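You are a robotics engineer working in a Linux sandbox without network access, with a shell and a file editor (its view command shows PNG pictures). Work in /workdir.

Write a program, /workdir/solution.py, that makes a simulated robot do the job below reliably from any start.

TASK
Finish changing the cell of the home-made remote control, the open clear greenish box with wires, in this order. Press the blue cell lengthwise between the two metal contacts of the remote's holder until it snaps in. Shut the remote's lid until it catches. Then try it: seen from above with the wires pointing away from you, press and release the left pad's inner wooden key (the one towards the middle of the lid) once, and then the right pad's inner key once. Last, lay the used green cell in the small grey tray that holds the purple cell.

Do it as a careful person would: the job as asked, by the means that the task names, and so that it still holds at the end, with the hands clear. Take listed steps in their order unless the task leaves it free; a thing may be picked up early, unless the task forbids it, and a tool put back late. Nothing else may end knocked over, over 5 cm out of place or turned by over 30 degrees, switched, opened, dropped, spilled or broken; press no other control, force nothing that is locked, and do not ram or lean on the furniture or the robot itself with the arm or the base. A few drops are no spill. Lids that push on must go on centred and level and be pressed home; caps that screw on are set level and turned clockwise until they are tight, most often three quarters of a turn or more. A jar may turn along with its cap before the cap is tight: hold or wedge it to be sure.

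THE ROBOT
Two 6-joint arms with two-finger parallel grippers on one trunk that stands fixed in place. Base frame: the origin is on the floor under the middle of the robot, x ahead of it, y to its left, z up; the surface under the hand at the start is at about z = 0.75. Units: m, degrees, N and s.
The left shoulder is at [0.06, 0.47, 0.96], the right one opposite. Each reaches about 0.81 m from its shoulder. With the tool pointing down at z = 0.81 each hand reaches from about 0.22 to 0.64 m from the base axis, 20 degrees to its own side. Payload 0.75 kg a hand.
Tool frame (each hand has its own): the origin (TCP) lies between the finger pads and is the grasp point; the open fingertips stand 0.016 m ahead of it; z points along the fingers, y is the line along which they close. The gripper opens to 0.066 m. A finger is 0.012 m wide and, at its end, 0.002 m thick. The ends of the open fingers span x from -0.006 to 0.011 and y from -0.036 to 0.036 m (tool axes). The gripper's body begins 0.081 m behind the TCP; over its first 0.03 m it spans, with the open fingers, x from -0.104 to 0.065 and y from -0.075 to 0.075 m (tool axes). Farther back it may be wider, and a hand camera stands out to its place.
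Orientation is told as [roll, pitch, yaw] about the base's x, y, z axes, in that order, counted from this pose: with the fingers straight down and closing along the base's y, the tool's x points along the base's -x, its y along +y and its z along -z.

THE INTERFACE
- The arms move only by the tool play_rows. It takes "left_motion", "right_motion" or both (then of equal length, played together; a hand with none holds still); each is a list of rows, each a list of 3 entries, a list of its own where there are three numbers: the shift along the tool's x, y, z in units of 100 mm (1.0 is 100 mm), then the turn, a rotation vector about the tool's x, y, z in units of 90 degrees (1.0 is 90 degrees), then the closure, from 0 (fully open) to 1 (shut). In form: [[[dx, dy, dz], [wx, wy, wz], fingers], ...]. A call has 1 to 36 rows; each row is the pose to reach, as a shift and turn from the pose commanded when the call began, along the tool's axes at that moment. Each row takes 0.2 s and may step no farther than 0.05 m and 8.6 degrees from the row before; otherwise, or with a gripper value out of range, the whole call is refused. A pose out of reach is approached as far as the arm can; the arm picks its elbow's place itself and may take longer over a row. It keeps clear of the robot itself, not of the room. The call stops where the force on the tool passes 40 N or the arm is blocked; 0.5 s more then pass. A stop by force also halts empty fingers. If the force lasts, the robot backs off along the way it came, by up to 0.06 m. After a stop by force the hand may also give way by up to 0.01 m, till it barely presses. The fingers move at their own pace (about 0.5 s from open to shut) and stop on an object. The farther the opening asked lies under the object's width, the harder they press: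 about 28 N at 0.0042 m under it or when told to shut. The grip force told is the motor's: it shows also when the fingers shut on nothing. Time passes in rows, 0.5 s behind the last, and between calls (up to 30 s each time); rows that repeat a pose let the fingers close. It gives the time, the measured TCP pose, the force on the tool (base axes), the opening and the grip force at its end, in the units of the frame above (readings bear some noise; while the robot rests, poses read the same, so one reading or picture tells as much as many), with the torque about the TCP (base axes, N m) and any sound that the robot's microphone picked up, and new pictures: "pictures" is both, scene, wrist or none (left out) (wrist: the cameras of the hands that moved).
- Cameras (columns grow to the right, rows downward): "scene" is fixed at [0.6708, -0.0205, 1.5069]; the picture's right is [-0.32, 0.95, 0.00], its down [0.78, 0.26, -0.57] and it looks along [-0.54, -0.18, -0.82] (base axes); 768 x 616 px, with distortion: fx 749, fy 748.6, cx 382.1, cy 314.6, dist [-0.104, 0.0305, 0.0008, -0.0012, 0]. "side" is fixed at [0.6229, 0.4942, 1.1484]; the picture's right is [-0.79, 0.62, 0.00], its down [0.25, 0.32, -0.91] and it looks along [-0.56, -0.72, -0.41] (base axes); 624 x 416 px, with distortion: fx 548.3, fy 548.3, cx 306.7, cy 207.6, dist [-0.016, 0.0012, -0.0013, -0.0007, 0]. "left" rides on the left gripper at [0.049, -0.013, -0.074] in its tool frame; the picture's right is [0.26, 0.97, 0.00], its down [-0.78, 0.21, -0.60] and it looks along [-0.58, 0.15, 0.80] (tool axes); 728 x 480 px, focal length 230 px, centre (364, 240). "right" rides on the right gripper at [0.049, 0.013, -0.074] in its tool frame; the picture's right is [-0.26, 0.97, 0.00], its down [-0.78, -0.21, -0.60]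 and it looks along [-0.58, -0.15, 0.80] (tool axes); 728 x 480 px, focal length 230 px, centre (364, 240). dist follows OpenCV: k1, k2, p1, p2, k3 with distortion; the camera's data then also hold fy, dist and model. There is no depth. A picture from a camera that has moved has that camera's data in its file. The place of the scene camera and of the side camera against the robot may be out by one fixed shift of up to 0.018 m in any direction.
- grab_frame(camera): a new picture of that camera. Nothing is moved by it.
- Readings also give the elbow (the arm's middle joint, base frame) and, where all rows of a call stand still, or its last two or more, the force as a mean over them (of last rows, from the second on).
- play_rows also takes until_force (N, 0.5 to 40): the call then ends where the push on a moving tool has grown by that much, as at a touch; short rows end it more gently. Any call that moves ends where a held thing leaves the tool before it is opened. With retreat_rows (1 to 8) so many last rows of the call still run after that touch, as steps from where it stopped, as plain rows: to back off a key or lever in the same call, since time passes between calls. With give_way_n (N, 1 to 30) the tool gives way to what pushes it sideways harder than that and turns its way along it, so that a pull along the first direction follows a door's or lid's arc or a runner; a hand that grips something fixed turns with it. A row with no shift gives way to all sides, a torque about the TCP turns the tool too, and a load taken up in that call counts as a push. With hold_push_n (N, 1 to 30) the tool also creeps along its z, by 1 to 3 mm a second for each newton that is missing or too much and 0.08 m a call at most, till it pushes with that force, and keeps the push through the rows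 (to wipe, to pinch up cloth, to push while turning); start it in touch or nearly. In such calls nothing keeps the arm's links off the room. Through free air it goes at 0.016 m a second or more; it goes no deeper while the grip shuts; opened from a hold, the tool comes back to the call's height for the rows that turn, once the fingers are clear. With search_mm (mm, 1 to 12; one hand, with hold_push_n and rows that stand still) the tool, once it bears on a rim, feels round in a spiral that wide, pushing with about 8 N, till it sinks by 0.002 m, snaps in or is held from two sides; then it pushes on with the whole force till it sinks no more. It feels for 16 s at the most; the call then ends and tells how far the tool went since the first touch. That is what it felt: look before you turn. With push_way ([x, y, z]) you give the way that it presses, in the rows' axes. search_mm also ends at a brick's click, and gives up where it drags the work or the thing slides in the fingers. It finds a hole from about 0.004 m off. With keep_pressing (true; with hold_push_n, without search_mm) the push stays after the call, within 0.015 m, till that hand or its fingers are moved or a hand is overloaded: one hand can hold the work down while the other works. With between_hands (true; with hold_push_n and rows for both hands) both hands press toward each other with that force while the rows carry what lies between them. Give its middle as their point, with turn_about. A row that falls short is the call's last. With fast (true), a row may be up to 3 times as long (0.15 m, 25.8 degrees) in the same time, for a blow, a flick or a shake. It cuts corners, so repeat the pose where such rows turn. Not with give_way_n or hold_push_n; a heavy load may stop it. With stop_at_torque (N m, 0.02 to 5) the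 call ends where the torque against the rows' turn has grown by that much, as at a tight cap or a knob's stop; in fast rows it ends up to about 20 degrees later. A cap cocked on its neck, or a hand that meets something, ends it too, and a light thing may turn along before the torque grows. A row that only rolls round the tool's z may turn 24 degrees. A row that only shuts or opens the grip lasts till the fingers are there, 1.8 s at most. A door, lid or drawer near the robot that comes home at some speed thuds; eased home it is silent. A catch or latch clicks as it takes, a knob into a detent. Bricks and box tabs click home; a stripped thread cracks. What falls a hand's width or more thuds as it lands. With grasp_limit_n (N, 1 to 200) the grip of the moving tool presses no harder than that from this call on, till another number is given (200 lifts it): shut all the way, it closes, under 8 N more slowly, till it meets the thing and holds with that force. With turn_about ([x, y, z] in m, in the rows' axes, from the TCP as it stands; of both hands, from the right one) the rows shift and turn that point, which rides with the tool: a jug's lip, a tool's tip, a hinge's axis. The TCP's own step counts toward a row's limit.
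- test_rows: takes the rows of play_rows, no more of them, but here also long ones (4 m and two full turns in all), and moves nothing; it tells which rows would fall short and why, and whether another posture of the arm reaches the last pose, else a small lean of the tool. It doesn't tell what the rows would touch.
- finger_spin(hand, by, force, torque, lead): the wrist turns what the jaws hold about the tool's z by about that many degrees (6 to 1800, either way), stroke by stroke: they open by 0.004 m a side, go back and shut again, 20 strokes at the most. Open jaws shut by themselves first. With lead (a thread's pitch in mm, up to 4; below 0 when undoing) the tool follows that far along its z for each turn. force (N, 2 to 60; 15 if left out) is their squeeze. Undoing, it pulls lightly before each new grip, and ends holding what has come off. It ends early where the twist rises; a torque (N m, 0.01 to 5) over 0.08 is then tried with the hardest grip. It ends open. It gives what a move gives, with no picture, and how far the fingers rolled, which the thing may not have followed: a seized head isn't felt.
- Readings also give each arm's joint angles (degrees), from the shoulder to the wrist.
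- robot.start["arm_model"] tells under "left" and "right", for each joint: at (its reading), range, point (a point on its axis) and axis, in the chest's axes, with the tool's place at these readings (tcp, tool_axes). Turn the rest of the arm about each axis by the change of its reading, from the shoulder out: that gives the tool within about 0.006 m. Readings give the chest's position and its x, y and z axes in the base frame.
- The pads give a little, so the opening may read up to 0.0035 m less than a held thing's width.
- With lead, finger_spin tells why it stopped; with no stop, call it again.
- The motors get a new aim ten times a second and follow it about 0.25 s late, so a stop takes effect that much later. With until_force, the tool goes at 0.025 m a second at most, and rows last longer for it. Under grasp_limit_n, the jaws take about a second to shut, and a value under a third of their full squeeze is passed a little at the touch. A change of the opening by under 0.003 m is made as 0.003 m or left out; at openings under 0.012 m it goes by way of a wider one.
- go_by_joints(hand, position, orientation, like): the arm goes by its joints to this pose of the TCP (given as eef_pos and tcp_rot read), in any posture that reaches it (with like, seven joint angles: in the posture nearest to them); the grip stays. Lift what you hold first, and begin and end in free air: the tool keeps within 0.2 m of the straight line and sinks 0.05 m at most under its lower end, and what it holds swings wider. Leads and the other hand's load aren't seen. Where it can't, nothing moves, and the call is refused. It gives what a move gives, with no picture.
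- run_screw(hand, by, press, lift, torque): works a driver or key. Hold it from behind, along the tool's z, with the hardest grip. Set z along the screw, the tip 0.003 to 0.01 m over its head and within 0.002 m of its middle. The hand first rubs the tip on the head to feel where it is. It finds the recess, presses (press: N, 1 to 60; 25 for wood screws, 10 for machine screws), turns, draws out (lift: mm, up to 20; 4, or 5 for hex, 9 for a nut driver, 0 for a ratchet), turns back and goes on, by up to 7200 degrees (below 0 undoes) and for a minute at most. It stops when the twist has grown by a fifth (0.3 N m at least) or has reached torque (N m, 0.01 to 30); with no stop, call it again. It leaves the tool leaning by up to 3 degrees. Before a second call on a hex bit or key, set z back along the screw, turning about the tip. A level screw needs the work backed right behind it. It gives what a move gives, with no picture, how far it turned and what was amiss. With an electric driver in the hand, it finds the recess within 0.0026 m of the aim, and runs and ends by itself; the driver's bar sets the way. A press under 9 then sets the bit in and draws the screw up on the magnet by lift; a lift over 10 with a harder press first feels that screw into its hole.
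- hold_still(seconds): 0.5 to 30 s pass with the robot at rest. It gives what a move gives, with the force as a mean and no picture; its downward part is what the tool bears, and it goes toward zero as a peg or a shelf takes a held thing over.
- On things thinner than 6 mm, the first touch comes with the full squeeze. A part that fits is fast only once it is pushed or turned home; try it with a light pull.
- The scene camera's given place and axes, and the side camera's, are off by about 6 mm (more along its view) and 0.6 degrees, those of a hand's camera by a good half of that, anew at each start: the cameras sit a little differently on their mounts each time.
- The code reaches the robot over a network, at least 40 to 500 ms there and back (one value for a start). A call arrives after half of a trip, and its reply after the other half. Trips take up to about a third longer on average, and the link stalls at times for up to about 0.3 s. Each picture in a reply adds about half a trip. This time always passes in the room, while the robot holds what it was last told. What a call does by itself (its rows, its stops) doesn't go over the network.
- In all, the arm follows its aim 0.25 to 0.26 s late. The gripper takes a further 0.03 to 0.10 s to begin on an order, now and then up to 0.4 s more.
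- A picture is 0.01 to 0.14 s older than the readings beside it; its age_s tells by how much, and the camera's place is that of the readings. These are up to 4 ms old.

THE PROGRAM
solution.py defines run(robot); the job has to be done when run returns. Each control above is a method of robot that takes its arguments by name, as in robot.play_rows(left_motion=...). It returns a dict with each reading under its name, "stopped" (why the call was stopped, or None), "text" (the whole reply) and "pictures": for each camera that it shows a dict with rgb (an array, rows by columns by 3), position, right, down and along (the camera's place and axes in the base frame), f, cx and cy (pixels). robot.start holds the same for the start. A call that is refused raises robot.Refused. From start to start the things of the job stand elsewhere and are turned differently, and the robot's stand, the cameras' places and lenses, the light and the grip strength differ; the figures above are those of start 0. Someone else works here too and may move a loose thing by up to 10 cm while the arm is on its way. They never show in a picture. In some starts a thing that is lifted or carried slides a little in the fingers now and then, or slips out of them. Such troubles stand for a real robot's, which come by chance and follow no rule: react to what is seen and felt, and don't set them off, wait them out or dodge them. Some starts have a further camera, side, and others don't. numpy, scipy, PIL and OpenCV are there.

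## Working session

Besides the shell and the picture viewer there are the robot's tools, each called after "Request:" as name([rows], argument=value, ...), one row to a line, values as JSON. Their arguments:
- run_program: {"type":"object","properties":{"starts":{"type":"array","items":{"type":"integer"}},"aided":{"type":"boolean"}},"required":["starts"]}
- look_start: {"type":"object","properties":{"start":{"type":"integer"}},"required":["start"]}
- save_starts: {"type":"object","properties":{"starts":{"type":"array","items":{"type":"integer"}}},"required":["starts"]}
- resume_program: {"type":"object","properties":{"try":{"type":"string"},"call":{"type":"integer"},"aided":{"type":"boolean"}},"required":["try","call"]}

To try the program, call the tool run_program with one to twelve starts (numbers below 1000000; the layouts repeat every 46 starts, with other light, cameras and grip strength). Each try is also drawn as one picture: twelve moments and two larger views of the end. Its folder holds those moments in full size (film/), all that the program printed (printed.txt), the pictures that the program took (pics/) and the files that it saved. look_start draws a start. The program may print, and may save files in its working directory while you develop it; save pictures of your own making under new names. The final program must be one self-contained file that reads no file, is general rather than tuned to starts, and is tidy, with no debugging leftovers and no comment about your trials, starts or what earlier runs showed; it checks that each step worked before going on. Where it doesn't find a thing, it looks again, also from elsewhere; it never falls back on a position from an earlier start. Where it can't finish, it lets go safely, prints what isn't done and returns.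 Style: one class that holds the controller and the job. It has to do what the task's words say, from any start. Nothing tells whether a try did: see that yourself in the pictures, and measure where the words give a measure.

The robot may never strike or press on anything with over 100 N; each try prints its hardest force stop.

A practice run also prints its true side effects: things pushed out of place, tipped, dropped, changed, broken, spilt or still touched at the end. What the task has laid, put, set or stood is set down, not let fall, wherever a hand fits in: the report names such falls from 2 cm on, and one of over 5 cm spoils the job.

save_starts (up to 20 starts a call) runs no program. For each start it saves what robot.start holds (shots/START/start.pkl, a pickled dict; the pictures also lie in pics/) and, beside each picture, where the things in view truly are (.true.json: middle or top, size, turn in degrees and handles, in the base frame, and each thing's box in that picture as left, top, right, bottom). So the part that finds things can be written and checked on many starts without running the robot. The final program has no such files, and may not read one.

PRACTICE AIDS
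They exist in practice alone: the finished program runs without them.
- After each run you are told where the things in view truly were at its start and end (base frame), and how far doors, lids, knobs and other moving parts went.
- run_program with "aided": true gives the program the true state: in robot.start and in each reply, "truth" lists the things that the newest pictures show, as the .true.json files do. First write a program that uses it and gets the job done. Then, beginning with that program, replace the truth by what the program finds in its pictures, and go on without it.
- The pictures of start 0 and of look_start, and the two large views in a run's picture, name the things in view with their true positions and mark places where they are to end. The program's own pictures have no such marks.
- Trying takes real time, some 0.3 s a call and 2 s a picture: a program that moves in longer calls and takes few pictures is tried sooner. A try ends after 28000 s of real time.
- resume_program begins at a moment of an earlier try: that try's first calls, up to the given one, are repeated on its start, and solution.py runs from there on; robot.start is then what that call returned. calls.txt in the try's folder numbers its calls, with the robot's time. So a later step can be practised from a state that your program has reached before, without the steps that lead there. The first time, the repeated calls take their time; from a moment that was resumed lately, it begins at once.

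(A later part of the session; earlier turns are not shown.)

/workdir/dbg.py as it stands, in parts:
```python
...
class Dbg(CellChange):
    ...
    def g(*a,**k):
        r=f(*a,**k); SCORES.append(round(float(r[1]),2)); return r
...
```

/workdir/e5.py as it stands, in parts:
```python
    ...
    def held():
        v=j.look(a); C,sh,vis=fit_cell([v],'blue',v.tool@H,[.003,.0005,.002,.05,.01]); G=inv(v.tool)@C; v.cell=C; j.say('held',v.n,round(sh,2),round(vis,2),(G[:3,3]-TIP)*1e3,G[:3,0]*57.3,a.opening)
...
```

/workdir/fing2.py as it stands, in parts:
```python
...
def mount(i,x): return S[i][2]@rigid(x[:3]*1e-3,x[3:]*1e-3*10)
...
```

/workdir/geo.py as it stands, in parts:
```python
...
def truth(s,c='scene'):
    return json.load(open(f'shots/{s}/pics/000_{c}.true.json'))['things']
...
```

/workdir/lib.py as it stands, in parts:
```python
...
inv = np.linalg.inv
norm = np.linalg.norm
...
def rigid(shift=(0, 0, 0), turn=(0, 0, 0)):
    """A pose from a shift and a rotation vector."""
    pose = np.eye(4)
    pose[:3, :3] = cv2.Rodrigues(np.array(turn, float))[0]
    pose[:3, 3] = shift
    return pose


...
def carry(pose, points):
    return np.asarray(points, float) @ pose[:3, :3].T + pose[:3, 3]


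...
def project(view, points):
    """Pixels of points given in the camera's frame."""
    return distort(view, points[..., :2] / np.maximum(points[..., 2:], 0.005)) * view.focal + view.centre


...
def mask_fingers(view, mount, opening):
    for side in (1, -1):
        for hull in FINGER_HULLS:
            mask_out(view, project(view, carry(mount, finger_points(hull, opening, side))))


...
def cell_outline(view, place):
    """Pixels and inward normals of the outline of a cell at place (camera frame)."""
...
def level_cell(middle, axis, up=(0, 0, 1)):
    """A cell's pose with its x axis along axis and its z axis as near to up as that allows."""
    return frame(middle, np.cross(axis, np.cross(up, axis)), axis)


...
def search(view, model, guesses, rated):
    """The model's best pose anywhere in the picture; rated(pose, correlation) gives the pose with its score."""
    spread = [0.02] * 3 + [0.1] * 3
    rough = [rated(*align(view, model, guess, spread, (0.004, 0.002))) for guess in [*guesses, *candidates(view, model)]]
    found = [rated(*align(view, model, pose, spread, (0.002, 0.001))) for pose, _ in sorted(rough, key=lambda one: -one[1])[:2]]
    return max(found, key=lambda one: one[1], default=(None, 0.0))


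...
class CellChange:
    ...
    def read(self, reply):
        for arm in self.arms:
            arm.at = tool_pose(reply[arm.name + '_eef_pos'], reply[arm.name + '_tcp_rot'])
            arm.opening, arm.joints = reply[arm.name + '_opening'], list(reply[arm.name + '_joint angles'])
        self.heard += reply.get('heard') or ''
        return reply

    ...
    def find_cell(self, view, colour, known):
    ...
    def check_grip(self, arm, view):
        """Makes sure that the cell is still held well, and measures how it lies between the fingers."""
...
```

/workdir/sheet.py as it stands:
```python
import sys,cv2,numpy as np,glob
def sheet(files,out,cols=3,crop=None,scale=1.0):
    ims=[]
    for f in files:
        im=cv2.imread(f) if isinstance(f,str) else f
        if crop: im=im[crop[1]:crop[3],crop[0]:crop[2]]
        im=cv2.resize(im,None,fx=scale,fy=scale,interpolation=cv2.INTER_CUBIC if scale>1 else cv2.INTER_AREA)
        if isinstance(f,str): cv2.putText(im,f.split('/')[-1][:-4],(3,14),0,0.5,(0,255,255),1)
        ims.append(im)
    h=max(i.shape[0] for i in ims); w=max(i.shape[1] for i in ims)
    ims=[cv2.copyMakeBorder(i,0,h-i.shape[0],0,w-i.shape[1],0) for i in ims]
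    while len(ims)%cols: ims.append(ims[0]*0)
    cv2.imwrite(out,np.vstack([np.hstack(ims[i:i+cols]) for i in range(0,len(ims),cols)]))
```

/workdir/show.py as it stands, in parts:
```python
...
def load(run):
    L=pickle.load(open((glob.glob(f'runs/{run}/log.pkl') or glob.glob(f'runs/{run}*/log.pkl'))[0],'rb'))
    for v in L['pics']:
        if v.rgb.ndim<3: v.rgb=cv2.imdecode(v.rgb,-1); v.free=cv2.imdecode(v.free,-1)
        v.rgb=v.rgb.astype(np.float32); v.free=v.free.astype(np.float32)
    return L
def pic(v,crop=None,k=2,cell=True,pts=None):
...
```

View /workdir/runs/088_start669/film.png

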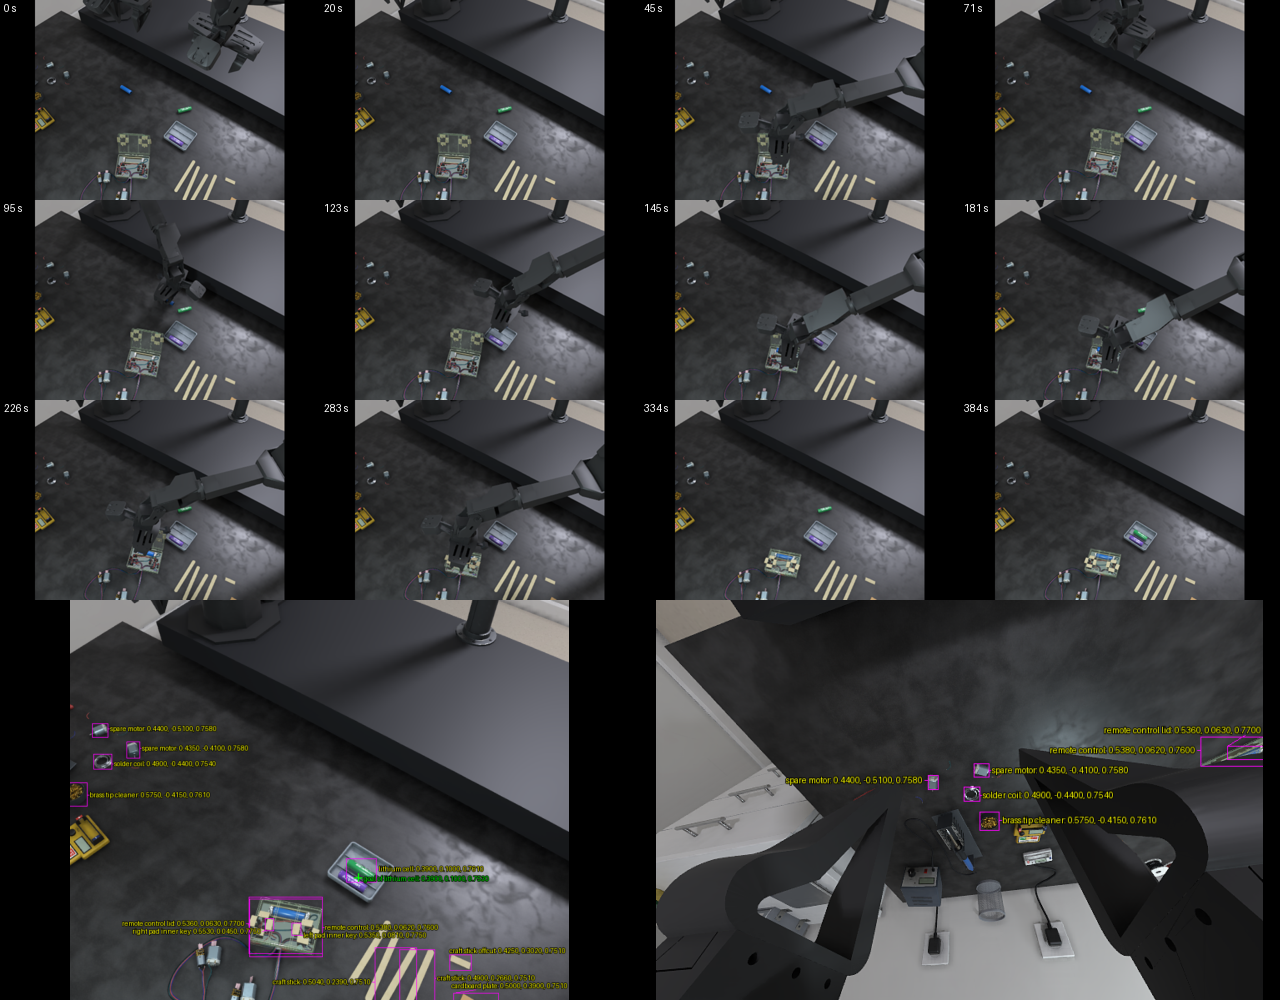

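```bash
cd /workdir && cat src/30_cells.py show.py; for s in 669 645; do echo == $s; grep -n -A22 "plan left total 1" runs/088_start$s/log.txt | cut -c1-210 | head -34; done
```

```text
# ---------------------------------------------------------------- cells (a cell's x axis runs along it, to its plus end)

CELL_LENGTH, CELL_RADIUS = 0.0476, 0.00655
HALO = 0.3  # pixels by which blur widens a cell
TINTS = {'blue': (-1, 0, 1), 'green': (-0.5, 1, -0.5)}
HUES = {'blue': (198, 232), 'green': (110, 165), 'purple': (238, 290)}


def tint(view, colour):
    """How strongly each pixel shows a cell's colour."""
    return view.rgb @ np.array(TINTS[colour], np.float32) / (view.rgb.sum(2) + 120)


def without_cell(view, colour):
    """The picture with the broad patches of a cell's colour masked out."""
    patches = (blur(tint(view, colour), 1.0) > 0.12).astype(np.uint8)
    for operation, size in ((cv2.MORPH_OPEN, 7), (cv2.MORPH_CLOSE, 9), (cv2.MORPH_DILATE, 7)):
        patches = cv2.morphologyEx(patches, operation, np.ones((size, size)))
    return SimpleNamespace(**{**vars(view), 'free': view.free * (1 - patches)})


def has_colour(view, place, colour):
    """Whether the more vivid half of a cell at place has the hue of this colour."""
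    points = mm(*[(x, y, 0) for x in range(-20, 21, 2) for y in range(-4, 5, 2)])
    pixels = project(view, carry(inv(view.pose) @ place, points))
    pixels = pixels[sample(view.free, pixels) > 0.99]
    if len(pixels) < 10:
        return False
    rgb = np.stack([sample(view.rgb[..., k], pixels) for k in range(3)], -1)
    chroma = np.ptp(rgb, axis=1) / (rgb.sum(1) + 120)
    vivid = chroma >= np.median(chroma)
    return chroma[vivid].mean() > 0.07 and HUES[colour][0] < 360 * rgb_to_hsv(*rgb[vivid].mean(0))[0] < HUES[colour][1]


def cell_outline(view, place):
    """Pixels and inward normals of the outline of a cell at place (camera frame)."""
    middle, axis = place[:3, 3], place[:3, 0]
    toward = (middle @ axis) * axis - middle
    limb = np.arccos(min(CELL_RADIUS / norm(toward), 0.99))
    toward = unit(toward)
    across = np.cross(axis, toward)
    runs = [(np.linspace(-0.46, 0.46, 14), np.full(14, side * limb)) for side in (1, -1)]
    for end in (0.5, -0.5):
        faces_us = end * (middle @ axis + end * CELL_LENGTH) < 0
        arc = np.linspace(-0.7, 0.7, 9)
        runs.append((np.full(9, end), np.pi + arc * (np.pi - limb) if faces_us else arc * limb))
    pixels, normals = [], []
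    for shares, angles in runs:
        points = middle + np.outer(shares * CELL_LENGTH, axis)
        points += CELL_RADIUS * (np.outer(np.cos(angles), toward) + np.outer(np.sin(angles), across))
        pixels.append(project(view, points))
        normals.append(unit(np.gradient(pixels[-1], axis=0))[:, ::-1] * [-1, 1])
    pixels, normals = np.concatenate(pixels), np.concatenate(normals)
    return pixels, normals * np.sign(((pixels.mean(0) - pixels) * normals).sum(1))[:, None]


def fit_cell(views, colour, guess, spread, reaches=(8, 5, 3, 2, 2)):
    """Refines a cell's pose; spread tells how far it may shift along its three axes and turn about y and z."""
    def pose(values):
        return guess @ rigid(values[:3], (0, *values[3:5]))

    def outline(values):
        lines = [cell_outline(view, inv(view.pose) @ pose(values)) for view in views]
        return [(pixels - (HALO + values[5]) * inward, inward) for pixels, inward in lines]

    def without_print(view):
        size = 1 + 2 * round(0.002 * view.focal[0] / norm(guess[:3, 3] - view.pose[:3, 3]))
        return cv2.morphologyEx(blur(view.rgb @ np.float32(TINTS[colour]), 0.7), cv2.MORPH_CLOSE, np.ones((size, size)))

    pictures = [(without_print(view), view.free) for view in views]
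    values, share, visible = fit_edges(outline, pictures, np.array([*spread, HALO]), 3.5, reaches)
    return pose(values), share, visible


def level_cell(middle, axis, up=(0, 0, 1)):
    """A cell's pose with its x axis along axis and its z axis as near to up as that allows."""
    return frame(middle, np.cross(axis, np.cross(up, axis)), axis)


def groove_lead(view, cell):
    """By how much the blue cell glints more near its +x end than near the other; only the plus end has a groove that does."""
    place = inv(view.pose) @ cell
    middle, axis = place[:3, 3], place[:3, 0]
    toward = unit((middle @ axis) * axis - middle)
    along, angles = np.arange(-27, 27.1, 0.25) / 1000, np.linspace(-0.9, 0.9, 19)[:, None, None]
    ring = np.cos(angles) * toward + np.sin(angles) * np.cross(axis, toward)
    pixels = project(view, middle + along[:, None] * axis + CELL_RADIUS * ring)
    light = sample(np.log(view.rgb[..., :2].sum(2) + 60), pixels)
    sleeve = sample(tint(view, 'blue') * view.free, pixels) > 0.15
    ridge = np.maximum(0, light[:, 6:-6] - np.maximum(light[:, :-12], light[:, 12:])) * sleeve[:, :-12] * sleeve[:, 12:]
    glint = np.sqrt((ridge ** 2).mean(0))
    return glint[-34:].max() - glint[:34].max()


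def cells_in(view, colour):
    """Poses of the cells of this colour in the picture, the clearest first."""
    tints = {name: blur(tint(view, name), 1.0) for name in TINTS}
    patches = (tints[colour] > 0.07) & (tints[colour] == np.max(list(tints.values()), axis=0))
    patches = cv2.morphologyEx(patches * view.free, cv2.MORPH_CLOSE, np.ones((5, 5)))
    count, labels, stats, _ = cv2.connectedComponentsWithStats(patches.astype(np.uint8))
    found = []
    for label in np.nonzero(stats[1:count, cv2.CC_STAT_AREA] > 40)[0] + 1:
        points = on_level(view, np.argwhere(labels == label)[:, ::-1], TABLE + 0.007)
        middle = points.mean(0)
        _, widths, axes = np.linalg.svd((points - middle) / np.sqrt(len(points) / 12), full_matrices=False)
        if not (0.02 < widths[0] < 0.09 and all(low < at < high for at, (low, high) in zip(middle, WORK_AREA))):
            continue
        reach = max(4, round(0.006 * view.focal[0] / norm(middle - view.pose[:3, 3])))
        pose, share, visible = fit_cell([view], colour, level_cell(middle, axes[0]), (0.008, 0.008, 0.008, 0.08, 0.2),
                                        (reach, reach, 3, 2, 2))
        if share > 0.6 and visible > 0.4 and has_colour(view, pose, colour):
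            found.append((share * np.sqrt(visible), pose))
    return [pose for _, pose in sorted(found, key=lambda one: -one[0])]


from lib import *
import pickle,sys,glob
from sheet import sheet
np.set_printoptions(precision=1,suppress=True,linewidth=200)
def load(run):
    L=pickle.load(open((glob.glob(f'runs/{run}/log.pkl') or glob.glob(f'runs/{run}*/log.pkl'))[0],'rb'))
    for v in L['pics']:
        if v.rgb.ndim<3: v.rgb=cv2.imdecode(v.rgb,-1); v.free=cv2.imdecode(v.free,-1)
        v.rgb=v.rgb.astype(np.float32); v.free=v.free.astype(np.float32)
    return L
def pic(v,crop=None,k=2,cell=True,pts=None):
    x0,y0,x1,y1=crop or (0,0,*v.rgb.shape[1::-1]); x0=max(x0,0); y0=max(y0,0)
    im=cv2.resize(np.ascontiguousarray(v.rgb[y0:y1,x0:x1,::-1]).astype(np.uint8),None,fx=k,fy=k,interpolation=cv2.INTER_CUBIC)
    P=[]
    if cell:
        for C in [c for n,c in getattr(v,'found',{}).items() if n in HUES]+([v.tool@v.inhand] if hasattr(v,'inhand') else []): P+=list(cell_outline(v,inv(v.pose)@C)[0])
        for n,T in getattr(v,'found',{}).items():
            if n not in HUES: P+=list(project(v,carry(inv(v.pose)@T,mm(*rim_of(-49.4,47.9,-36.9,32.6,14)) if n=='remote' else mm(*rim_of(-42,42,-37,37,14)))))
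    if pts is not None: P+=list(project(v,carry(inv(v.pose),pts)))
    for p in P:
        ok=sample(v.free,p[None])[0]>.99
        cv2.circle(im,tuple(((p-[x0,y0]+.5)*k-.5).round().astype(int).tolist()),1,(0,255,255) if ok else (0,0,255),-1)
    cv2.putText(im,f'{v.n} {v.tag}',(3,14),0,.5,(255,255,255),1)
    return im
if __name__=='__main__':
    P=load(sys.argv[1])['pics']; ns=[int(a) for a in sys.argv[2:]]
    sheet([pic(P[n],(130,40,600,400) if P[n].cam in HANDS else None,1.1 if P[n].cam in HANDS else .66) for n in ns],'v/a.png',min(3,len(ns)))
== 669
43:   plan left total 1.7 here 0.5 side -1.0 off 1 pitch 16 roll 0
44-     move right 104.9 15 err [-1.6  0.3  6.1] str 0.566 lean 0
45-   23 left blue [0.85] 0.0s d[ 5.7 -5.6 -2.8] tip[-18.6  -3.8  97.9]
46-   24 left blue [0.89] 0.0s d[-1.4 -4.2 -3.4] tip[-1.5  4.1 50. ]
47-   25 left blue [0.84] 0.0s d[-3.7 -1.7 -0.8] tip[ 0.7  5.5 17.2]
48-   26 left blue [0.33, 0.8] 0.0s d[ 7.6 -1.   3. ] tip[ 1.6 -4.2 -4.4]
49-   27 left blue [0.77] 0.0s d[-0.1  0.6 -0.7] tip[ 3.2  1.1 -3.7]
50-     move left 120.2 4 err [ 0.7  2.1 -6.8] str 0.868 lean 9
51-     held 28 [0.64, 0.68] 0.0126 [ 2.8 -0.3 -5.4] 14.9 taken [ 2.  -0.  -4.5] 16.1
52-insert left t=120/77
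53- lower left remote t=120/77
54-     move left 121.4 1 err [-0.1  1.  -4.2] str 0.869 lean 8
55-     held 29 [0.6, 0.64] 0.0126 [ 1.3 -0.1 -3.6] 13.7 taken [ 2.  -0.  -4.5] 16.1
56-     held 31 [0.68, 0.76] 0.0126 [ 1.8 -0.1 -4.7] 15.5 taken [ 1.8 -0.1 -4.7] 15.5
57-     held 32 [0.66, 0.73] 0.0126 [ 2.7 -0.1 -5.5] 15.0 taken [ 2.7 -0.1 -5.5] 15.0
58-   33 left remote [0.05, 0.81] 1.1s d[-13.9 -10.   -2.1] tip[ 2.4 15.7 36.8] cell[-1.8 15.6 39.9] [ 3.1 13.6] true[-3.7 15.2 40. ] lid 121 rc [538  61] -64
59-     move left 135.6 2 err [-1.5  0.2 -5.5] str 0.875 lean 31
60-   34 left remote [0.69] 0.1s d[-0.9 -1.9  1.2] tip[ 3. -2. 33.] cell[-1.7 -2.  35.7] [ 0.6 16.8] true[-2.7 -3.2 36. ] lid 121 rc [538  61] -64
61-     move left 137.4 3 err [2.8 0.8 1.2] str 0.896 lean 25
62-   35 left remote [0.69] 0.1s d[-7.  -4.9  1.2] tip[  6.3 -10.2  29.2] cell[ 2.9 -9.8 32.4] [-2.  10.9] true[  0.2 -10.3  32. ] lid 122 rc [529  55] -62
63-   36 left remote [0.65] 0.1s d[-1.8 -2.3  1.1] tip[  8.1 -20.7  21.2] cell[  4.7 -20.4  24.1] [ 0.5 12.9] true[  1.7 -20.2  24. ] lid 122 rc [528  55] -62
64-   37 left remote [0.63] 0.1s d[-0.3 -0.3  0.4] tip[  9.3 -22.3  17.4] cell[  5.8 -22.   20.4] [-0.2 12.6] true[  3. -22.  20.] lid 122 rc [528  55] -62
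65-     move left 143.0 3 err [-0.  -1.1  1.8] str 0.890 lean 25
== 645
49:   plan left total 1.5 here 0.5 side -1.0 off 1 pitch 16 roll 0
50-     move right 110.4 5 err [ 0.2 -1.  -3.1] str 0.904 lean 3
51-     move right 114.9 15 err [-0.7 -0.2  6.5] str 0.566 lean 0
52-   23 left blue [0.6, 0.87] 0.0s d[ 4.5  5.8 -7.6] tip[ -8.5  -4.9 103.4]
53-   24 left blue [0.89] 0.0s d[-0.5 -1.7  0. ] tip[-1.3  2.1 44.2]
54-   25 left blue [0.87] 0.0s d[-1.   0.2  2.6] tip[ 0.8  1.4 12.9]
55-   26 left blue [0.72, 0.89] 0.0s d[-1.1  4.4  3.4] tip[ 4.8  3.  -8.1]
56-   27 left blue [0.9] 0.0s d[-0.3  0.1 -0.4] tip[ 0.1  1.  -4.3]
57-     move left 132.6 3 err [-0.6  0.4 -3. ] str 0.816 lean 11
58-     held 28 [1.0] 0.0125 [-1.3 -0.5 -4.2] 14.5 taken [-1.1 -0.  -4.2] 14.9
59-insert left t=133/85
60- lower left remote t=133/85
61-     move left 145.6 6 err [-0.7  0.  -5.7] str 0.892 lean 28
62-     move left 147.3 2 err [-1.1  0.6 -3.9] str 0.877 lean 29
63-   34 left remote [0.72] 0.1s d[-1.4 -3.7 -1.4] tip[-3.3  1.4 35.4] cell[-3.5  1.  39. ] [ 1.2 14.8] true[-0.4  1.4 39. ] lid 122 rc [574 116] -62
64-   35 left remote [0.67] 0.1s d[ 0.5 -0.2  0.7] tip[  2.6 -21.9  28.7] cell[  2.5 -22.3  32.4] [ 0.4 13.7] true[  5.7 -21.2  32. ] lid 122 rc [574 116] -62
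65-   36 left remote [0.65] 0.1s d[-0.1  0.2 -0.3] tip[  3.3 -20.   21.5] cell[  3.2 -20.4  25.2] [-0.6 13.1] true[  6.7 -19.4  24. ] lid 122 rc [574 116] -62
66-   37 left remote [0.63] 0.1s d[ 0.1 -0.5  0.3] tip[  3.8 -22.8  16.5] cell[  4.  -23.1  20.2] [ 0.2 14. ] true[  7.5 -22.1  20. ] lid 122 rc [574 116] -62
67-     move left 154.9 3 err [-1.2 -0.7 -0.6] str 0.884 lean 25
68-   38 left remote [0.63] 0.1s d[-0.  -0.2  0.3] tip[ -0.4 -22.5  15.1] cell[  0.  -22.8  18.8] [ 0.1 12.4] true[  3. -22.  18.] lid 122 rc [574 116] -62
69-   HELD-3.5 -0.1,-0.6,18.8 12d tip13 T3.0,18
70-     move left 156.8 3 err [-0.3 -0.9  0.8] str 0.886 lean 23
71-   39 left remote [0.65] 0.1s d[ 0.2  0.1 -0.1] tip[ -4.1 -22.1  15.9] cell[ -5.4 -22.4  19.1] [-0.2 12.6] true[ -1. -21.  19.] lid 122 rc [574 116] -62
```

```bash
cd /workdir && cat > v1.py <<'E'
from show import *
ims=[]
for run,ns in (('088_start669',(27,28,37)),('088_start645',(27,28,37))):
    P=load(run)['pics']
    for n in ns:
        v=P[n]; C=v.tool@v.inhand if hasattr(v,'inhand') else v.found['blue']
        c=project(v,carry(inv(v.pose),C[:3,3][None]))[0].astype(int)
        ims.append(pic(v,(c[0]-55,c[1]-65,c[0]+55,c[1]+75),3.6))
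sheet(ims,'v/a.png',3)
E
python v1.py
```

```text
(no output)
```

View /workdir/v/a.png

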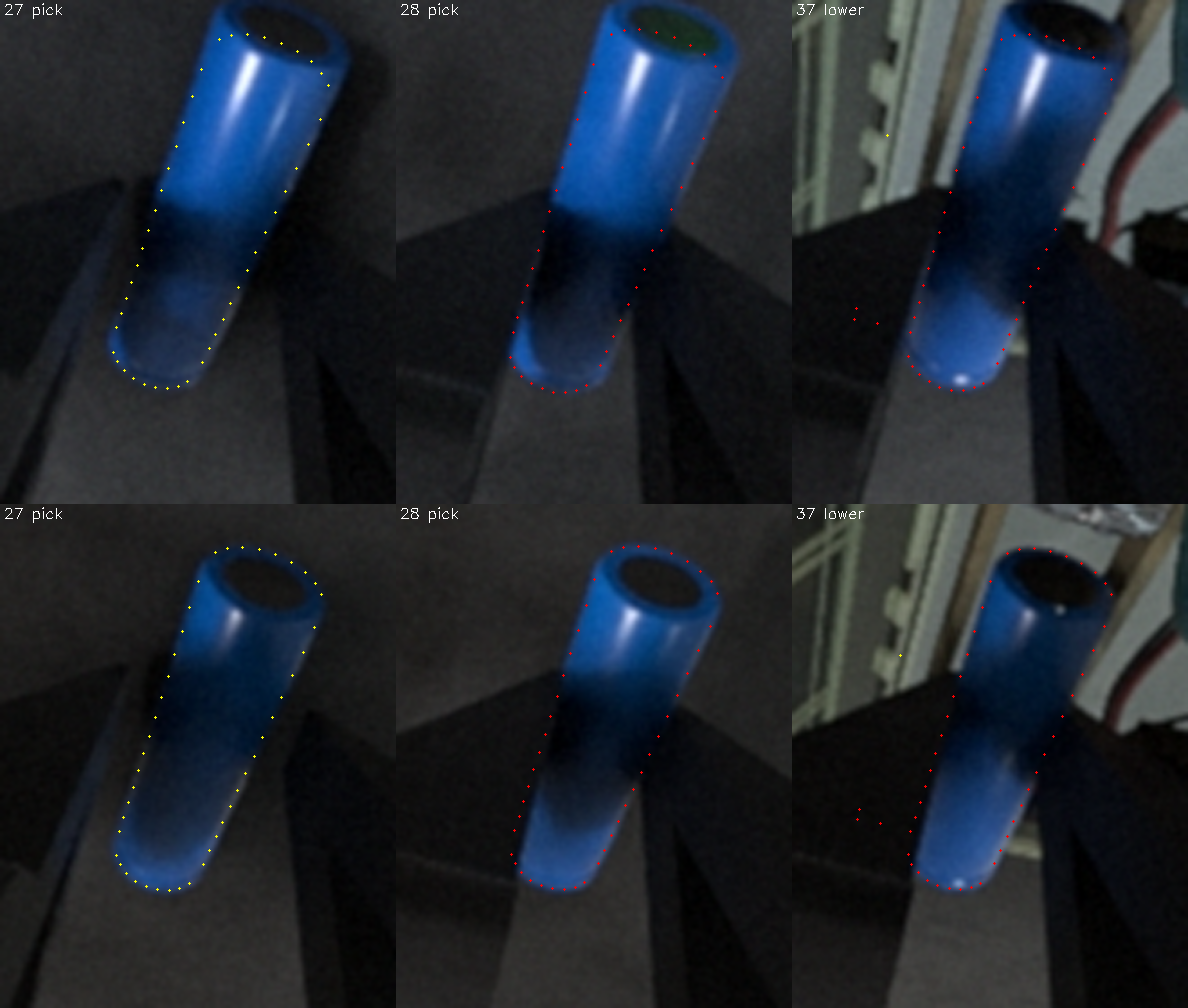

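```bash
cd /workdir; cat > bias.py <<'E'
import glob,re,sys,numpy as np
rows=[]
num=lambda s:[float(x) for x in re.findall(r'-?\d+\.?\d*',s)]
for d in sorted(glob.glob('runs/0[6-9]*')):
    if int(d[5:8])<int(sys.argv[1]): continue
    try: L=open(d+'/log.txt').read().split('\n')
    except: continue
    plan=None; E=[]; held=None
    def flush():
        if len(E)>=3: rows.append((d[5:8]+'_'+d[14:],plan,held,np.median(E,0),len(E)))
    for l in L:
        if 'plan ' in l:
            flush(); E=[]; w=l.split(); plan=(w[1][0],float(w[7]),float(w[9]),float(w[11]),float(w[13]))
        if ' held ' in l and 'taken' in l and not E: held=num(l.split('taken')[1])
        m=re.search(r'remote .*cell\[(.*?)\].*true\[(.*?)\]',l)
        if m:
            c,t=np.array(num(m[1])),np.array(num(m[2]))
            if c[2]<27 and abs(c[1]+22)<5 and np.linalg.norm(c-t)<9: E.append(c-t)
    flush()
np.set_printoptions(precision=1,suppress=True)
# error in the camera's side: + = toward the camera
G={}
for n,p,h,e,k in rows:
    G.setdefault(int(round(p[3]*p[1]/4)*4),[]).append((n,e[0]*p[1],e[2],p))
for k in sorted(G):
    a=np.array([g[1:3] for g in G[k]]); print(k,len(a),'toward cam %.1f +-%.1f  z %.1f +-%.1f'%(a[:,0].mean(),a[:,0].std(),a[:,1].mean(),a[:,1].std()),' '.join('%s:%.1f'%g[:2] for g in G[k]) if len(a)<14 else '')
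E
python bias.py 60; cat src/20_pictures.py | sed -n 40,90p
```

```text
-28 5 toward cam 2.2 +-0.8  z 0.0 +-0.8 075_163:1.1 077_167:2.7 077_185:1.5 079_307:2.3 080_213:3.2
-24 5 toward cam 2.7 +-0.6  z 0.5 +-0.2 068_117:3.0 075_163:2.8 075_163:2.6 076_209:3.5 079_307:1.8
-16 5 toward cam 1.3 +-2.2  z 0.2 +-0.5 075_159:2.0 077_174:1.8 088_645:3.1 088_669:-2.9 088_673:2.5
-12 9 toward cam -0.3 +-2.5  z -2.7 +-2.7 071_206:-3.1 074_141:2.4 076_205:1.6 077_187:-3.0 078_187:-3.3 079_298:-0.0 081_482:-2.5 081_528:2.5 088_650:2.5
-8 4 toward cam -2.1 +-0.7  z -2.3 +-2.7 076_164:-1.7 079_160:-2.4 080_210:-1.3 081_210:-3.0
-4 10 toward cam -1.0 +-1.3  z -2.4 +-2.5 068_78:-2.5 068_80:-1.0 068_82:0.1 068_83:-1.4 074_140:-0.5 076_186:0.8 077_170:-3.5 079_252:-1.6 079_344:-1.5 080_252:0.8
0 58 toward cam -0.5 +-0.6  z -0.9 +-0.8 
4 7 toward cam 0.1 +-0.8  z -1.1 +-1.2 075_151:0.5 075_155:0.6 077_172:0.3 078_197:0.5 078_201:0.5 080_211:-1.8 081_469:0.2
8 3 toward cam 0.1 +-0.2  z -0.4 +-0.2 076_165:0.3 080_211:0.2 088_660:-0.1
12 9 toward cam 0.1 +-0.3  z 0.2 +-0.7 071_147:0.5 071_193:0.3 076_190:-0.5 076_200:0.5 079_239:0.0 079_285:-0.1 080_239:0.4 081_515:0.1 081_561:-0.1
16 9 toward cam 0.3 +-0.5  z 0.9 +-0.7 071_147:-0.1 071_193:0.3 071_99:0.1 074_144:-0.5 074_145:0.8 076_191:0.7 079_147:0.2 079_331:0.1 081_467:1.1
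20 2 toward cam 0.1 +-0.2  z 0.6 +-0.5 075_153:-0.0 075_154:0.3
24 1 toward cam -0.5 +-0.0  z 0.6 +-0.0 078_199:-0.5
28 1 toward cam -0.4 +-0.0  z 0.8 +-0.0 074_139:-0.4


def blur(image, sigma):
    return cv2.GaussianBlur(image, (0, 0), sigma)


def sample(image, pixels):
    """Values between the pixels; zero outside the picture."""
    return map_coordinates(image, [pixels[..., 1], pixels[..., 0]], order=1)


def find_edges(image, pixels, normals, reach):
    """Along each normal, the place of the steepest rise and its slope."""
    steps = np.arange(-reach - 1, reach + 1.01, 0.5)
    slope = 2 * np.gradient(sample(image, pixels[:, None] + normals[:, None] * steps[:, None]), axis=1)
    best = (slope * np.exp(-0.3 * (steps / reach) ** 2))[:, 2:-2].argmax(1) + 2
    before, peak, after = (slope[np.arange(len(best)), best + k] for k in (-1, 0, 1))
    shift = np.clip(0.25 * (before - after) / np.minimum(before - 2 * peak + after, -1e-9), -0.5, 0.5)
    return pixels + normals * (steps[best] + shift)[:, None], peak


def fit_edges(outline, pictures, spread, least, reaches, values=None):
    """Fits the values that outline(values) turns into pixels and normals, one pair for each picture.

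    The values are drawn towards zero as spread allows; an edge counts from the slope least on.
    Gives the values, the share of the visible outline that lies on an edge, and the share that is visible.
    """
    values = np.zeros(len(spread)) if values is None else values
    for reach in reaches:
        lines = outline(values)
        found = [find_edges(image, *line, reach) for (image, _), line in zip(pictures, lines)]
        edges, slope = (np.concatenate(part) for part in zip(*found))
        visible = np.concatenate([sample(free, line[0]) for (_, free), line in zip(pictures, lines)]) > 0.99
        normals = np.concatenate([line[1] for line in lines])
        trust = visible * np.clip(slope / least - 0.5, 0, 1)

        def misses(trial):
            return ((np.concatenate([line[0] for line in outline(trial)]) - edges) * normals).sum(1)

        miss = misses(values)
        jacobian = np.array([(misses(values + 0.02 * step) - miss) / 0.02 for step in np.diag(spread)]).T
        change = np.zeros(len(spread))
        for _ in range(4):
            weight = trust / (1 + ((miss + jacobian @ change) / (0.3 * reach)) ** 2)
            weighted = jacobian.T * weight
            change = -np.linalg.solve(weighted @ jacobian + np.eye(len(spread)), weighted @ miss + values / spread)
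        values = values + change * spread
    close = np.abs(miss + jacobian @ change) < 1.2
    return values, (trust * close).sum() / max(visible.sum(), 1), visible.mean()
```

```bash
cd /workdir && python - <<'E'
import json,glob
J=json.load(open(glob.glob('shots/0/pics/*scene.true.json')[0])); J=J if isinstance(J,list) else J.get('things',J)
for t in J:
    if 'cell' in t['name'] or t['name']=='remote control': print(t)
E
cat > v1.py <<'E'
from show import *
ims=[]
for run in ('088_start673','076_start209','077_start187','081_start210','079_start252','075_start153','074_start139','078_start197'):
    P=load(run)['pics']
    v=[v for v in P if hasattr(v,'inhand') and v.tag=='lower' and v.held['colour']=='blue'][2]
    C=v.tool@v.inhand
    c=project(v,carry(inv(v.pose),C[:3,3][None]))[0].astype(int)
    im=pic(v,(c[0]-45,c[1]-75,c[0]+45,c[1]+65),3.4); cv2.putText(im,run,(3,30),0,.5,(255,255,255),1); ims.append(im)
sheet(ims,'v/a.png',4)
E
python v1.py
```

```text
{'name': 'remote control', 'centre': [0.376, -0.056, 0.76], 'size': [0.099, 0.074, 0.019], 'yaw': -71.0, 'tilt': 0, 'foot_top_z': [0.75, 0.769], 'box': [391, 466, 488, 535]}
{'name': 'lithium cell', 'centre': [0.243, -0.008, 0.757], 'size': [0.05, 0.014, 0.014], 'yaw': -6.0, 'tilt': 0, 'foot_top_z': [0.75, 0.764], 'box': [499, 389, 525, 430]}
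{'name': 'cell tray', 'top': [0.34, 0.1, 0.753], 'size': [0.076, 0.066], 'yaw': -90.0}
{'name': 'lithium cell', 'centre': [0.364, 0.1, 0.761], 'size': [0.05, 0.014, 0.014], 'yaw': -89.0, 'tilt': 11, 'foot_top_z': [0.753, 0.769], 'box': [561, 523, 612, 551]}
{'name': 'cell tray', 'centre': [0.34, 0.1, 0.757], 'size': [0.085, 0.075, 0.014], 'yaw': -90.0, 'tilt': 0, 'foot_top_z': [0.75, 0.764], 'box': [543, 471, 637, 564]}
```

View /workdir/v/a.png

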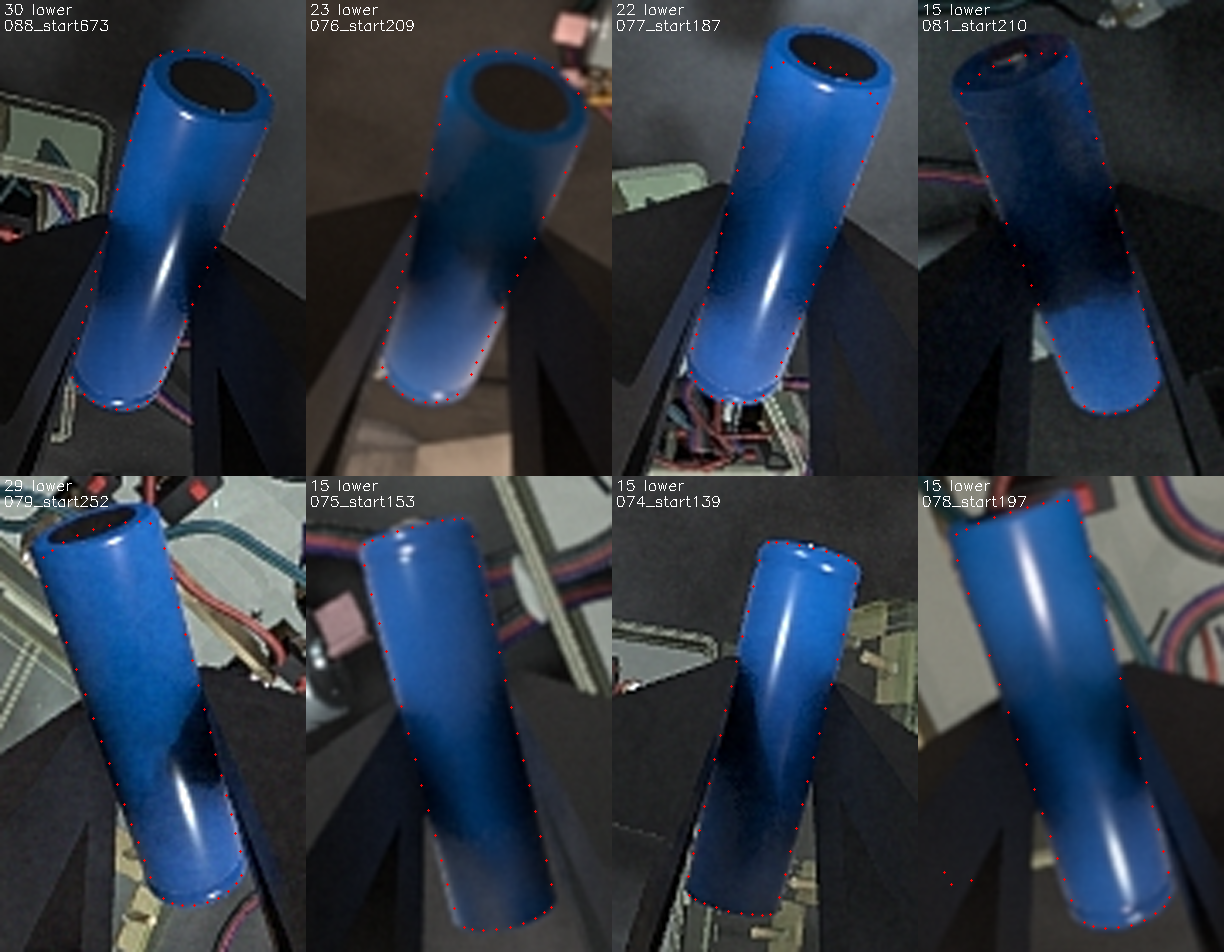

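```bash
cd /workdir && nproc && free -g | head -2 && cat src/25_fingers.py | sed -n 1,40p && sed -n 1,40p src/20_pictures.py && grep -n "cell_outline\|CELL_LENGTH\|CELL_RADIUS\|fit_cell" src/*.py | grep -v "^src/30" && du -sh runs && ls runs/07[4-9]*/log.pkl runs/08*/log.pkl runs/06*/log.pkl runs/07[0-3]*/log.pkl 2>/dev/null | wc -l
```

```text
2
               total        used        free      shared  buff/cache   available
Mem:               3           0           2           0           0           3
# ---------------------------------------------------------------- fingers (tool frame in mm, y counted from the opening)

TIP = mm(5, 0, 15.3)
FINGER_HULLS = (
    [(0, 0, 15.3), (10, 0, 15.3), (10, 2, 15.3), (0, 2, 15.3), (-25, 6, -53), (22, 5, -30), (19, 20, -26), (-14, 20, -26)],
    [(x, y, z) for y in (5, 25.5) for x, z in ((22, -33), (28, -42), (31, -50), (30, -58), (26, -72), (-25, -55), (-25, -72))])
FINGER_EDGES = (((0, 0, 15.3), (-24.7, 6.8, -52.5), 1, np.linspace(0.04, 0.85, 16)),
                ((10, 0.85, 15.3), (17.5, 17.7, -22.5), -1, np.linspace(0.03, 0.42, 10)),
                ((10, 0.2, 15.3), (0, 0, 15.3), 1, np.linspace(0.25, 0.75, 4)))


def finger_points(points, opening, side):
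    return (np.array(points) / 1000 + [0, opening / 2, 0]) * [1, side, 1]


def mask_out(view, pixels):
    outline = cv2.convexHull(np.rint(pixels).astype(np.int32))
    cv2.fillConvexPoly(view.free, outline, 0)
    cv2.polylines(view.free, [outline], True, 0, 5)


def mask_fingers(view, mount, opening):
    for side in (1, -1):
        for hull in FINGER_HULLS:
            mask_out(view, project(view, carry(mount, finger_points(hull, opening, side))))


def fit_mount(views, openings, mount):
    """The tool's pose in its camera's frame, from the outlines of the dark fingers on a bright ground."""
    near = np.sign(inv(mount)[1, 3])
    samples = []
    for opening in openings:
        rows = [(a + share * (b - a), 0.02 * (b - a), side * outward)
                for side in (1, -1) for index, (*ends, outward, shares) in enumerate(FINGER_EDGES)
                if index < 2 or side != near or opening > 0.06
                for a, b in [finger_points(ends, opening, side)] for share in shares]
        samples.append([np.array(column) for column in zip(*rows)])

    def outline(values):
        pose = mount @ rigid(values[:3], values[3:])
# ---------------------------------------------------------------- pictures

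def view_of(shot):
    """A picture with its camera; free marks the pixels that the fingers leave."""
    rgb = np.asarray(shot['rgb'])[..., :3].astype(np.float32)
    return SimpleNamespace(
        rgb=rgb, free=np.ones(rgb.shape[:2], np.float32), pose=frame(shot['position'], shot['along'], shot['right']),
        focal=np.array([shot['f'], shot.get('fy') or shot['f']]), centre=np.array([shot['cx'], shot['cy']]) - 0.5,
        dist=shot.get('dist'))


def distort(view, xy):
    if view.dist is None:
        return xy
    k1, k2, p1, p2, k3 = view.dist
    x, y = xy[..., 0], xy[..., 1]
    r2 = np.minimum(x * x + y * y, 1.5)
    radial = 1 + r2 * (k1 + r2 * (k2 + r2 * k3))
    return np.stack([x * radial + 2 * p1 * x * y + p2 * (r2 + 2 * x * x),
                     y * radial + p1 * (r2 + 2 * y * y) + 2 * p2 * x * y], -1)


def project(view, points):
    """Pixels of points given in the camera's frame."""
    return distort(view, points[..., :2] / np.maximum(points[..., 2:], 0.005)) * view.focal + view.centre


def rays_of(view, pixels):
    seen = (np.asarray(pixels, float) - view.centre) / view.focal
    xy = seen
    for _ in range(0 if view.dist is None else 5):
        xy = xy + seen - distort(view, xy)
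    return np.concatenate([xy, np.ones_like(xy[..., :1])], -1)


def on_level(view, pixels, height):
    """Where the rays of these pixels meet a level plane."""
    rays = rays_of(view, pixels) @ view.pose[:3, :3].T
    return view.pose[:3, 3] + rays * (height - view.pose[2, 3]) / np.minimum(rays[..., 2:], -0.02)

src/60_job.py:203:            mask_out(view, cell_outline(view, arm.mount @ arm.held.cell)[0])
src/60_job.py:233:        place, share, visible = fit_cell([view], colour, level, (0.004, 0.004, 0.007, 0.06, 0.1))
src/60_job.py:338:        cell, share, _ = fit_cell([view], held.colour, view.tool @ held.taken, (0.003, 0.0007, 0.0015, 0.06, 0.01))
src/60_job.py:340:            cell, share, _ = fit_cell([view], held.colour, view.tool @ held.cell, (0.008, 0.0007, 0.004, 0.2, 0.01),
src/60_job.py:658:        return fit_cell(views, 'blue', cell, (0.003, 0.003, 0.006, 0.2, 0.05))[0]
30G	runs
129
```

```bash
cd /workdir && df -h . | tail -1 && cat > mkheld.py <<'E'
"""dataset of blue picks: the table views of the last pick before an insertion, the held views after it, and the true cell in the camera frame"""
from lib import *
import pickle,glob
def crop(v,C):
    rgb=cv2.imdecode(v.rgb,-1) if v.rgb.ndim<3 else v.rgb
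    w=SimpleNamespace(rgb=rgb,free=np.ones(rgb.shape[:2],np.float32),pose=v.pose,focal=v.focal,centre=v.centre,dist=v.dist,tool=v.tool,mount=v.mount,opening=v.opening,n=v.n)
    mask_fingers(w,v.mount,v.opening)
    px=cell_outline(w,inv(v.pose)@C)[0]; x0,y0=np.maximum(0,px.min(0)-35).astype(int); x1,y1=(px.max(0)+35).astype(int)
    w.rgb=rgb[y0:y1,x0:x1].astype(np.uint8).copy(); w.free=w.free[y0:y1,x0:x1].astype(np.uint8); w.centre=v.centre-(x0,y0); return w
D=[]
for f in sorted(glob.glob('runs/0[5-9]*/log.pkl')):
    if int(f[5:8])<53: continue
    try: P=pickle.load(open(f,'rb'))['pics']
    except Exception as e: print(f,e); continue
    i=0
    while i<len(P):
        v=P[i]
        if v.tag=='pick' and getattr(v,'held',None) and v.held['colour']=='blue' and 'blue' in P[i-1].found and P[i-1].tag=='pick':
            a=i
            while a>0 and P[a-1].tag=='pick' and 'blue' in P[a-1].found and P[a-1].cam==v.cam: a-=1
            b=i
            while b<len(P) and getattr(P[b],'held',None) and hasattr(P[b],'inhand'): b+=1
            T=[]
            for w in P[i:b]:
                if 'remote' in w.found and 'blue' in w.truth and 'remote control' in w.truth:
                    r=w.truth['remote control']; R=rigid([*r['centre'][:2],r['foot_top_z'][0]],[0,0,np.radians(r['yaw'])])
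                    c=carry(inv(R),np.array(w.truth['blue']['centre']))
                    if r['tilt']<1 and 0.017<c[2]<0.034 and abs(c[1]+0.022)<0.012 and len(T)<5:
                        T.append((w.n,carry(inv(w.pose)@w.found['remote'],c),w.truth['blue']['tilt'],(inv(w.pose)@w.found['remote'])[:3,:3]))
            if len(T)>=2 and 'blue' in P[a].known:
                last=T[-1][0]
                D.append(SimpleNamespace(name=f[5:8]+'_'+f[14:].split('/')[0],known=P[a].known['blue'],table=[crop(w,w.found['blue']) for w in P[a:i]],found=[w.found['blue'] for w in P[a:i]],
                    held=[crop(w,w.tool@w.inhand) for w in P[i:last+1]],inhand=[w.inhand for w in P[i:last+1]],truth=T))
            i=max(b,i+1)
        else: i+=1
pickle.dump(D,open('held.pkl','wb')); print(len(D))
E
time python mkheld.py; ls -la held.pkl
```

```text
/dev/vda        252G   33G   49G  41% /
131
-rw-r--r-- 1 agent agent 180254670 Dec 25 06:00 held.pkl
real	0m20.721s
user	0m15.453s
sys	0m2.735s
```

```bash
cd /workdir && cat > hrep.py <<'E'
import lib,pickle,sys,os
from lib import *
np.set_printoptions(precision=1,suppress=True,linewidth=200)
D=pickle.load(open('held.pkl','rb'))
def fl(v): return SimpleNamespace(**{**vars(v),'rgb':v.rgb.astype(np.float32),'free':v.free.astype(np.float32)})
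job=object.__new__(CellChange)
def replay(d):
    known=d.known
    for v,old in zip(d.table,d.found):
        p=job.find_cell(fl(v),'blue',known); known=old if p is None else p
    cell=inv(d.table[-1].tool)@known
    cell=level_cell(cell[:3,3]*(1,0,1),cell[:3,0]*(1,0,1),(0,0,-1))
    arm=SimpleNamespace(held=SimpleNamespace(colour='blue',cell=cell,taken=cell,first=cell,firm=False))
    T={t[0]:t for t in d.truth}; E=[]
    for k,v in enumerate(d.held):
        if k and v.n not in T and k<len(d.held)-8: continue
        arm.opening=v.opening; job.check_grip(arm,fl(v))
        if v.n in T:
            _,c,tilt,R=T[v.n]; C=v.mount@arm.held.cell; e=R.T@(C[:3,3]-c); side=np.sign(-(R.T@c)[0]) 
            side=np.sign((R.T@v.mount[:3,0])[0])
            E.append((e[0]*1e3,e[0]*side*1e3,e[2]*1e3,abs(np.degrees(np.arcsin((R.T@C[:3,0])[2])))-tilt))
    C=v.mount@arm.held.cell; ax=C[:3,0]*np.sign(arm.held.cell[0,0])
    pitch=np.degrees(np.arcsin(arm.held.cell[2,0]*np.sign(arm.held.cell[0,0])))
    return (pitch,np.sign(arm.held.cell[0,0]),*np.median(E,0))
def table(show=True,names=False):
    R=np.array([replay(d) for d in D])
    if show:
        for lo,hi in ((-40,-19),(-19,-10),(-10,-2.5),(-2.5,2.5),(2.5,10),(10,19),(19,40)):
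            a=R[(R[:,0]>=lo)&(R[:,0]<hi)]
            if len(a): print(f'{lo:5}..{hi:<4} n{len(a):3d} x {a[:,2].mean():5.1f}+-{a[:,2].std():.1f} cam {a[:,3].mean():5.1f}+-{a[:,3].std():.1f} z {a[:,4].mean():5.1f}+-{a[:,4].std():.1f} tilt {a[:,5].mean():5.1f}+-{a[:,5].std():.1f}')
        print('rms x %.2f z %.2f tilt %.2f; mean x %.2f z %.2f'%(*np.sqrt((R[:,[2,4,5]]**2).mean(0)),*R[:,[2,4]].mean(0)))
    if names:
        for d,r in zip(D,R):
            if abs(r[2])>1.5 or abs(r[4])>1.8: print(d.name,r)
    return R
if __name__=='__main__': table()
E
time OMP_NUM_THREADS=1 python hrep.py
```

```text
  -40..-19  n 10 x  -1.8+-2.0 cam   2.6+-0.6 z   0.4+-0.3 tilt -14.1+-15.3
  -19..-10  n  9 x  -0.7+-2.1 cam   0.6+-2.1 z  -0.0+-0.5 tilt -15.5+-16.7
  -10..-2.5 n 14 x  -0.2+-1.4 cam   0.2+-1.4 z  -0.4+-0.8 tilt -21.4+-39.0
 -2.5..2.5  n 54 x   0.2+-0.7 cam  -0.1+-0.7 z  -0.7+-0.6 tilt -12.0+-19.8
  2.5..10   n 18 x   0.0+-0.6 cam   0.2+-0.6 z  -0.7+-0.7 tilt -18.2+-32.3
   10..19   n 20 x  -0.3+-0.6 cam   0.3+-0.6 z   0.6+-0.8 tilt  -8.2+-14.4
   19..40   n  6 x  -0.6+-0.3 cam  -0.1+-0.6 z   0.8+-0.5 tilt  -6.4+-3.9
rms x 1.21 z 0.90 tilt 27.12; mean x -0.19 z -0.29
real	0m20.509s
user	0m20.274s
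sys	0m0.140s
```

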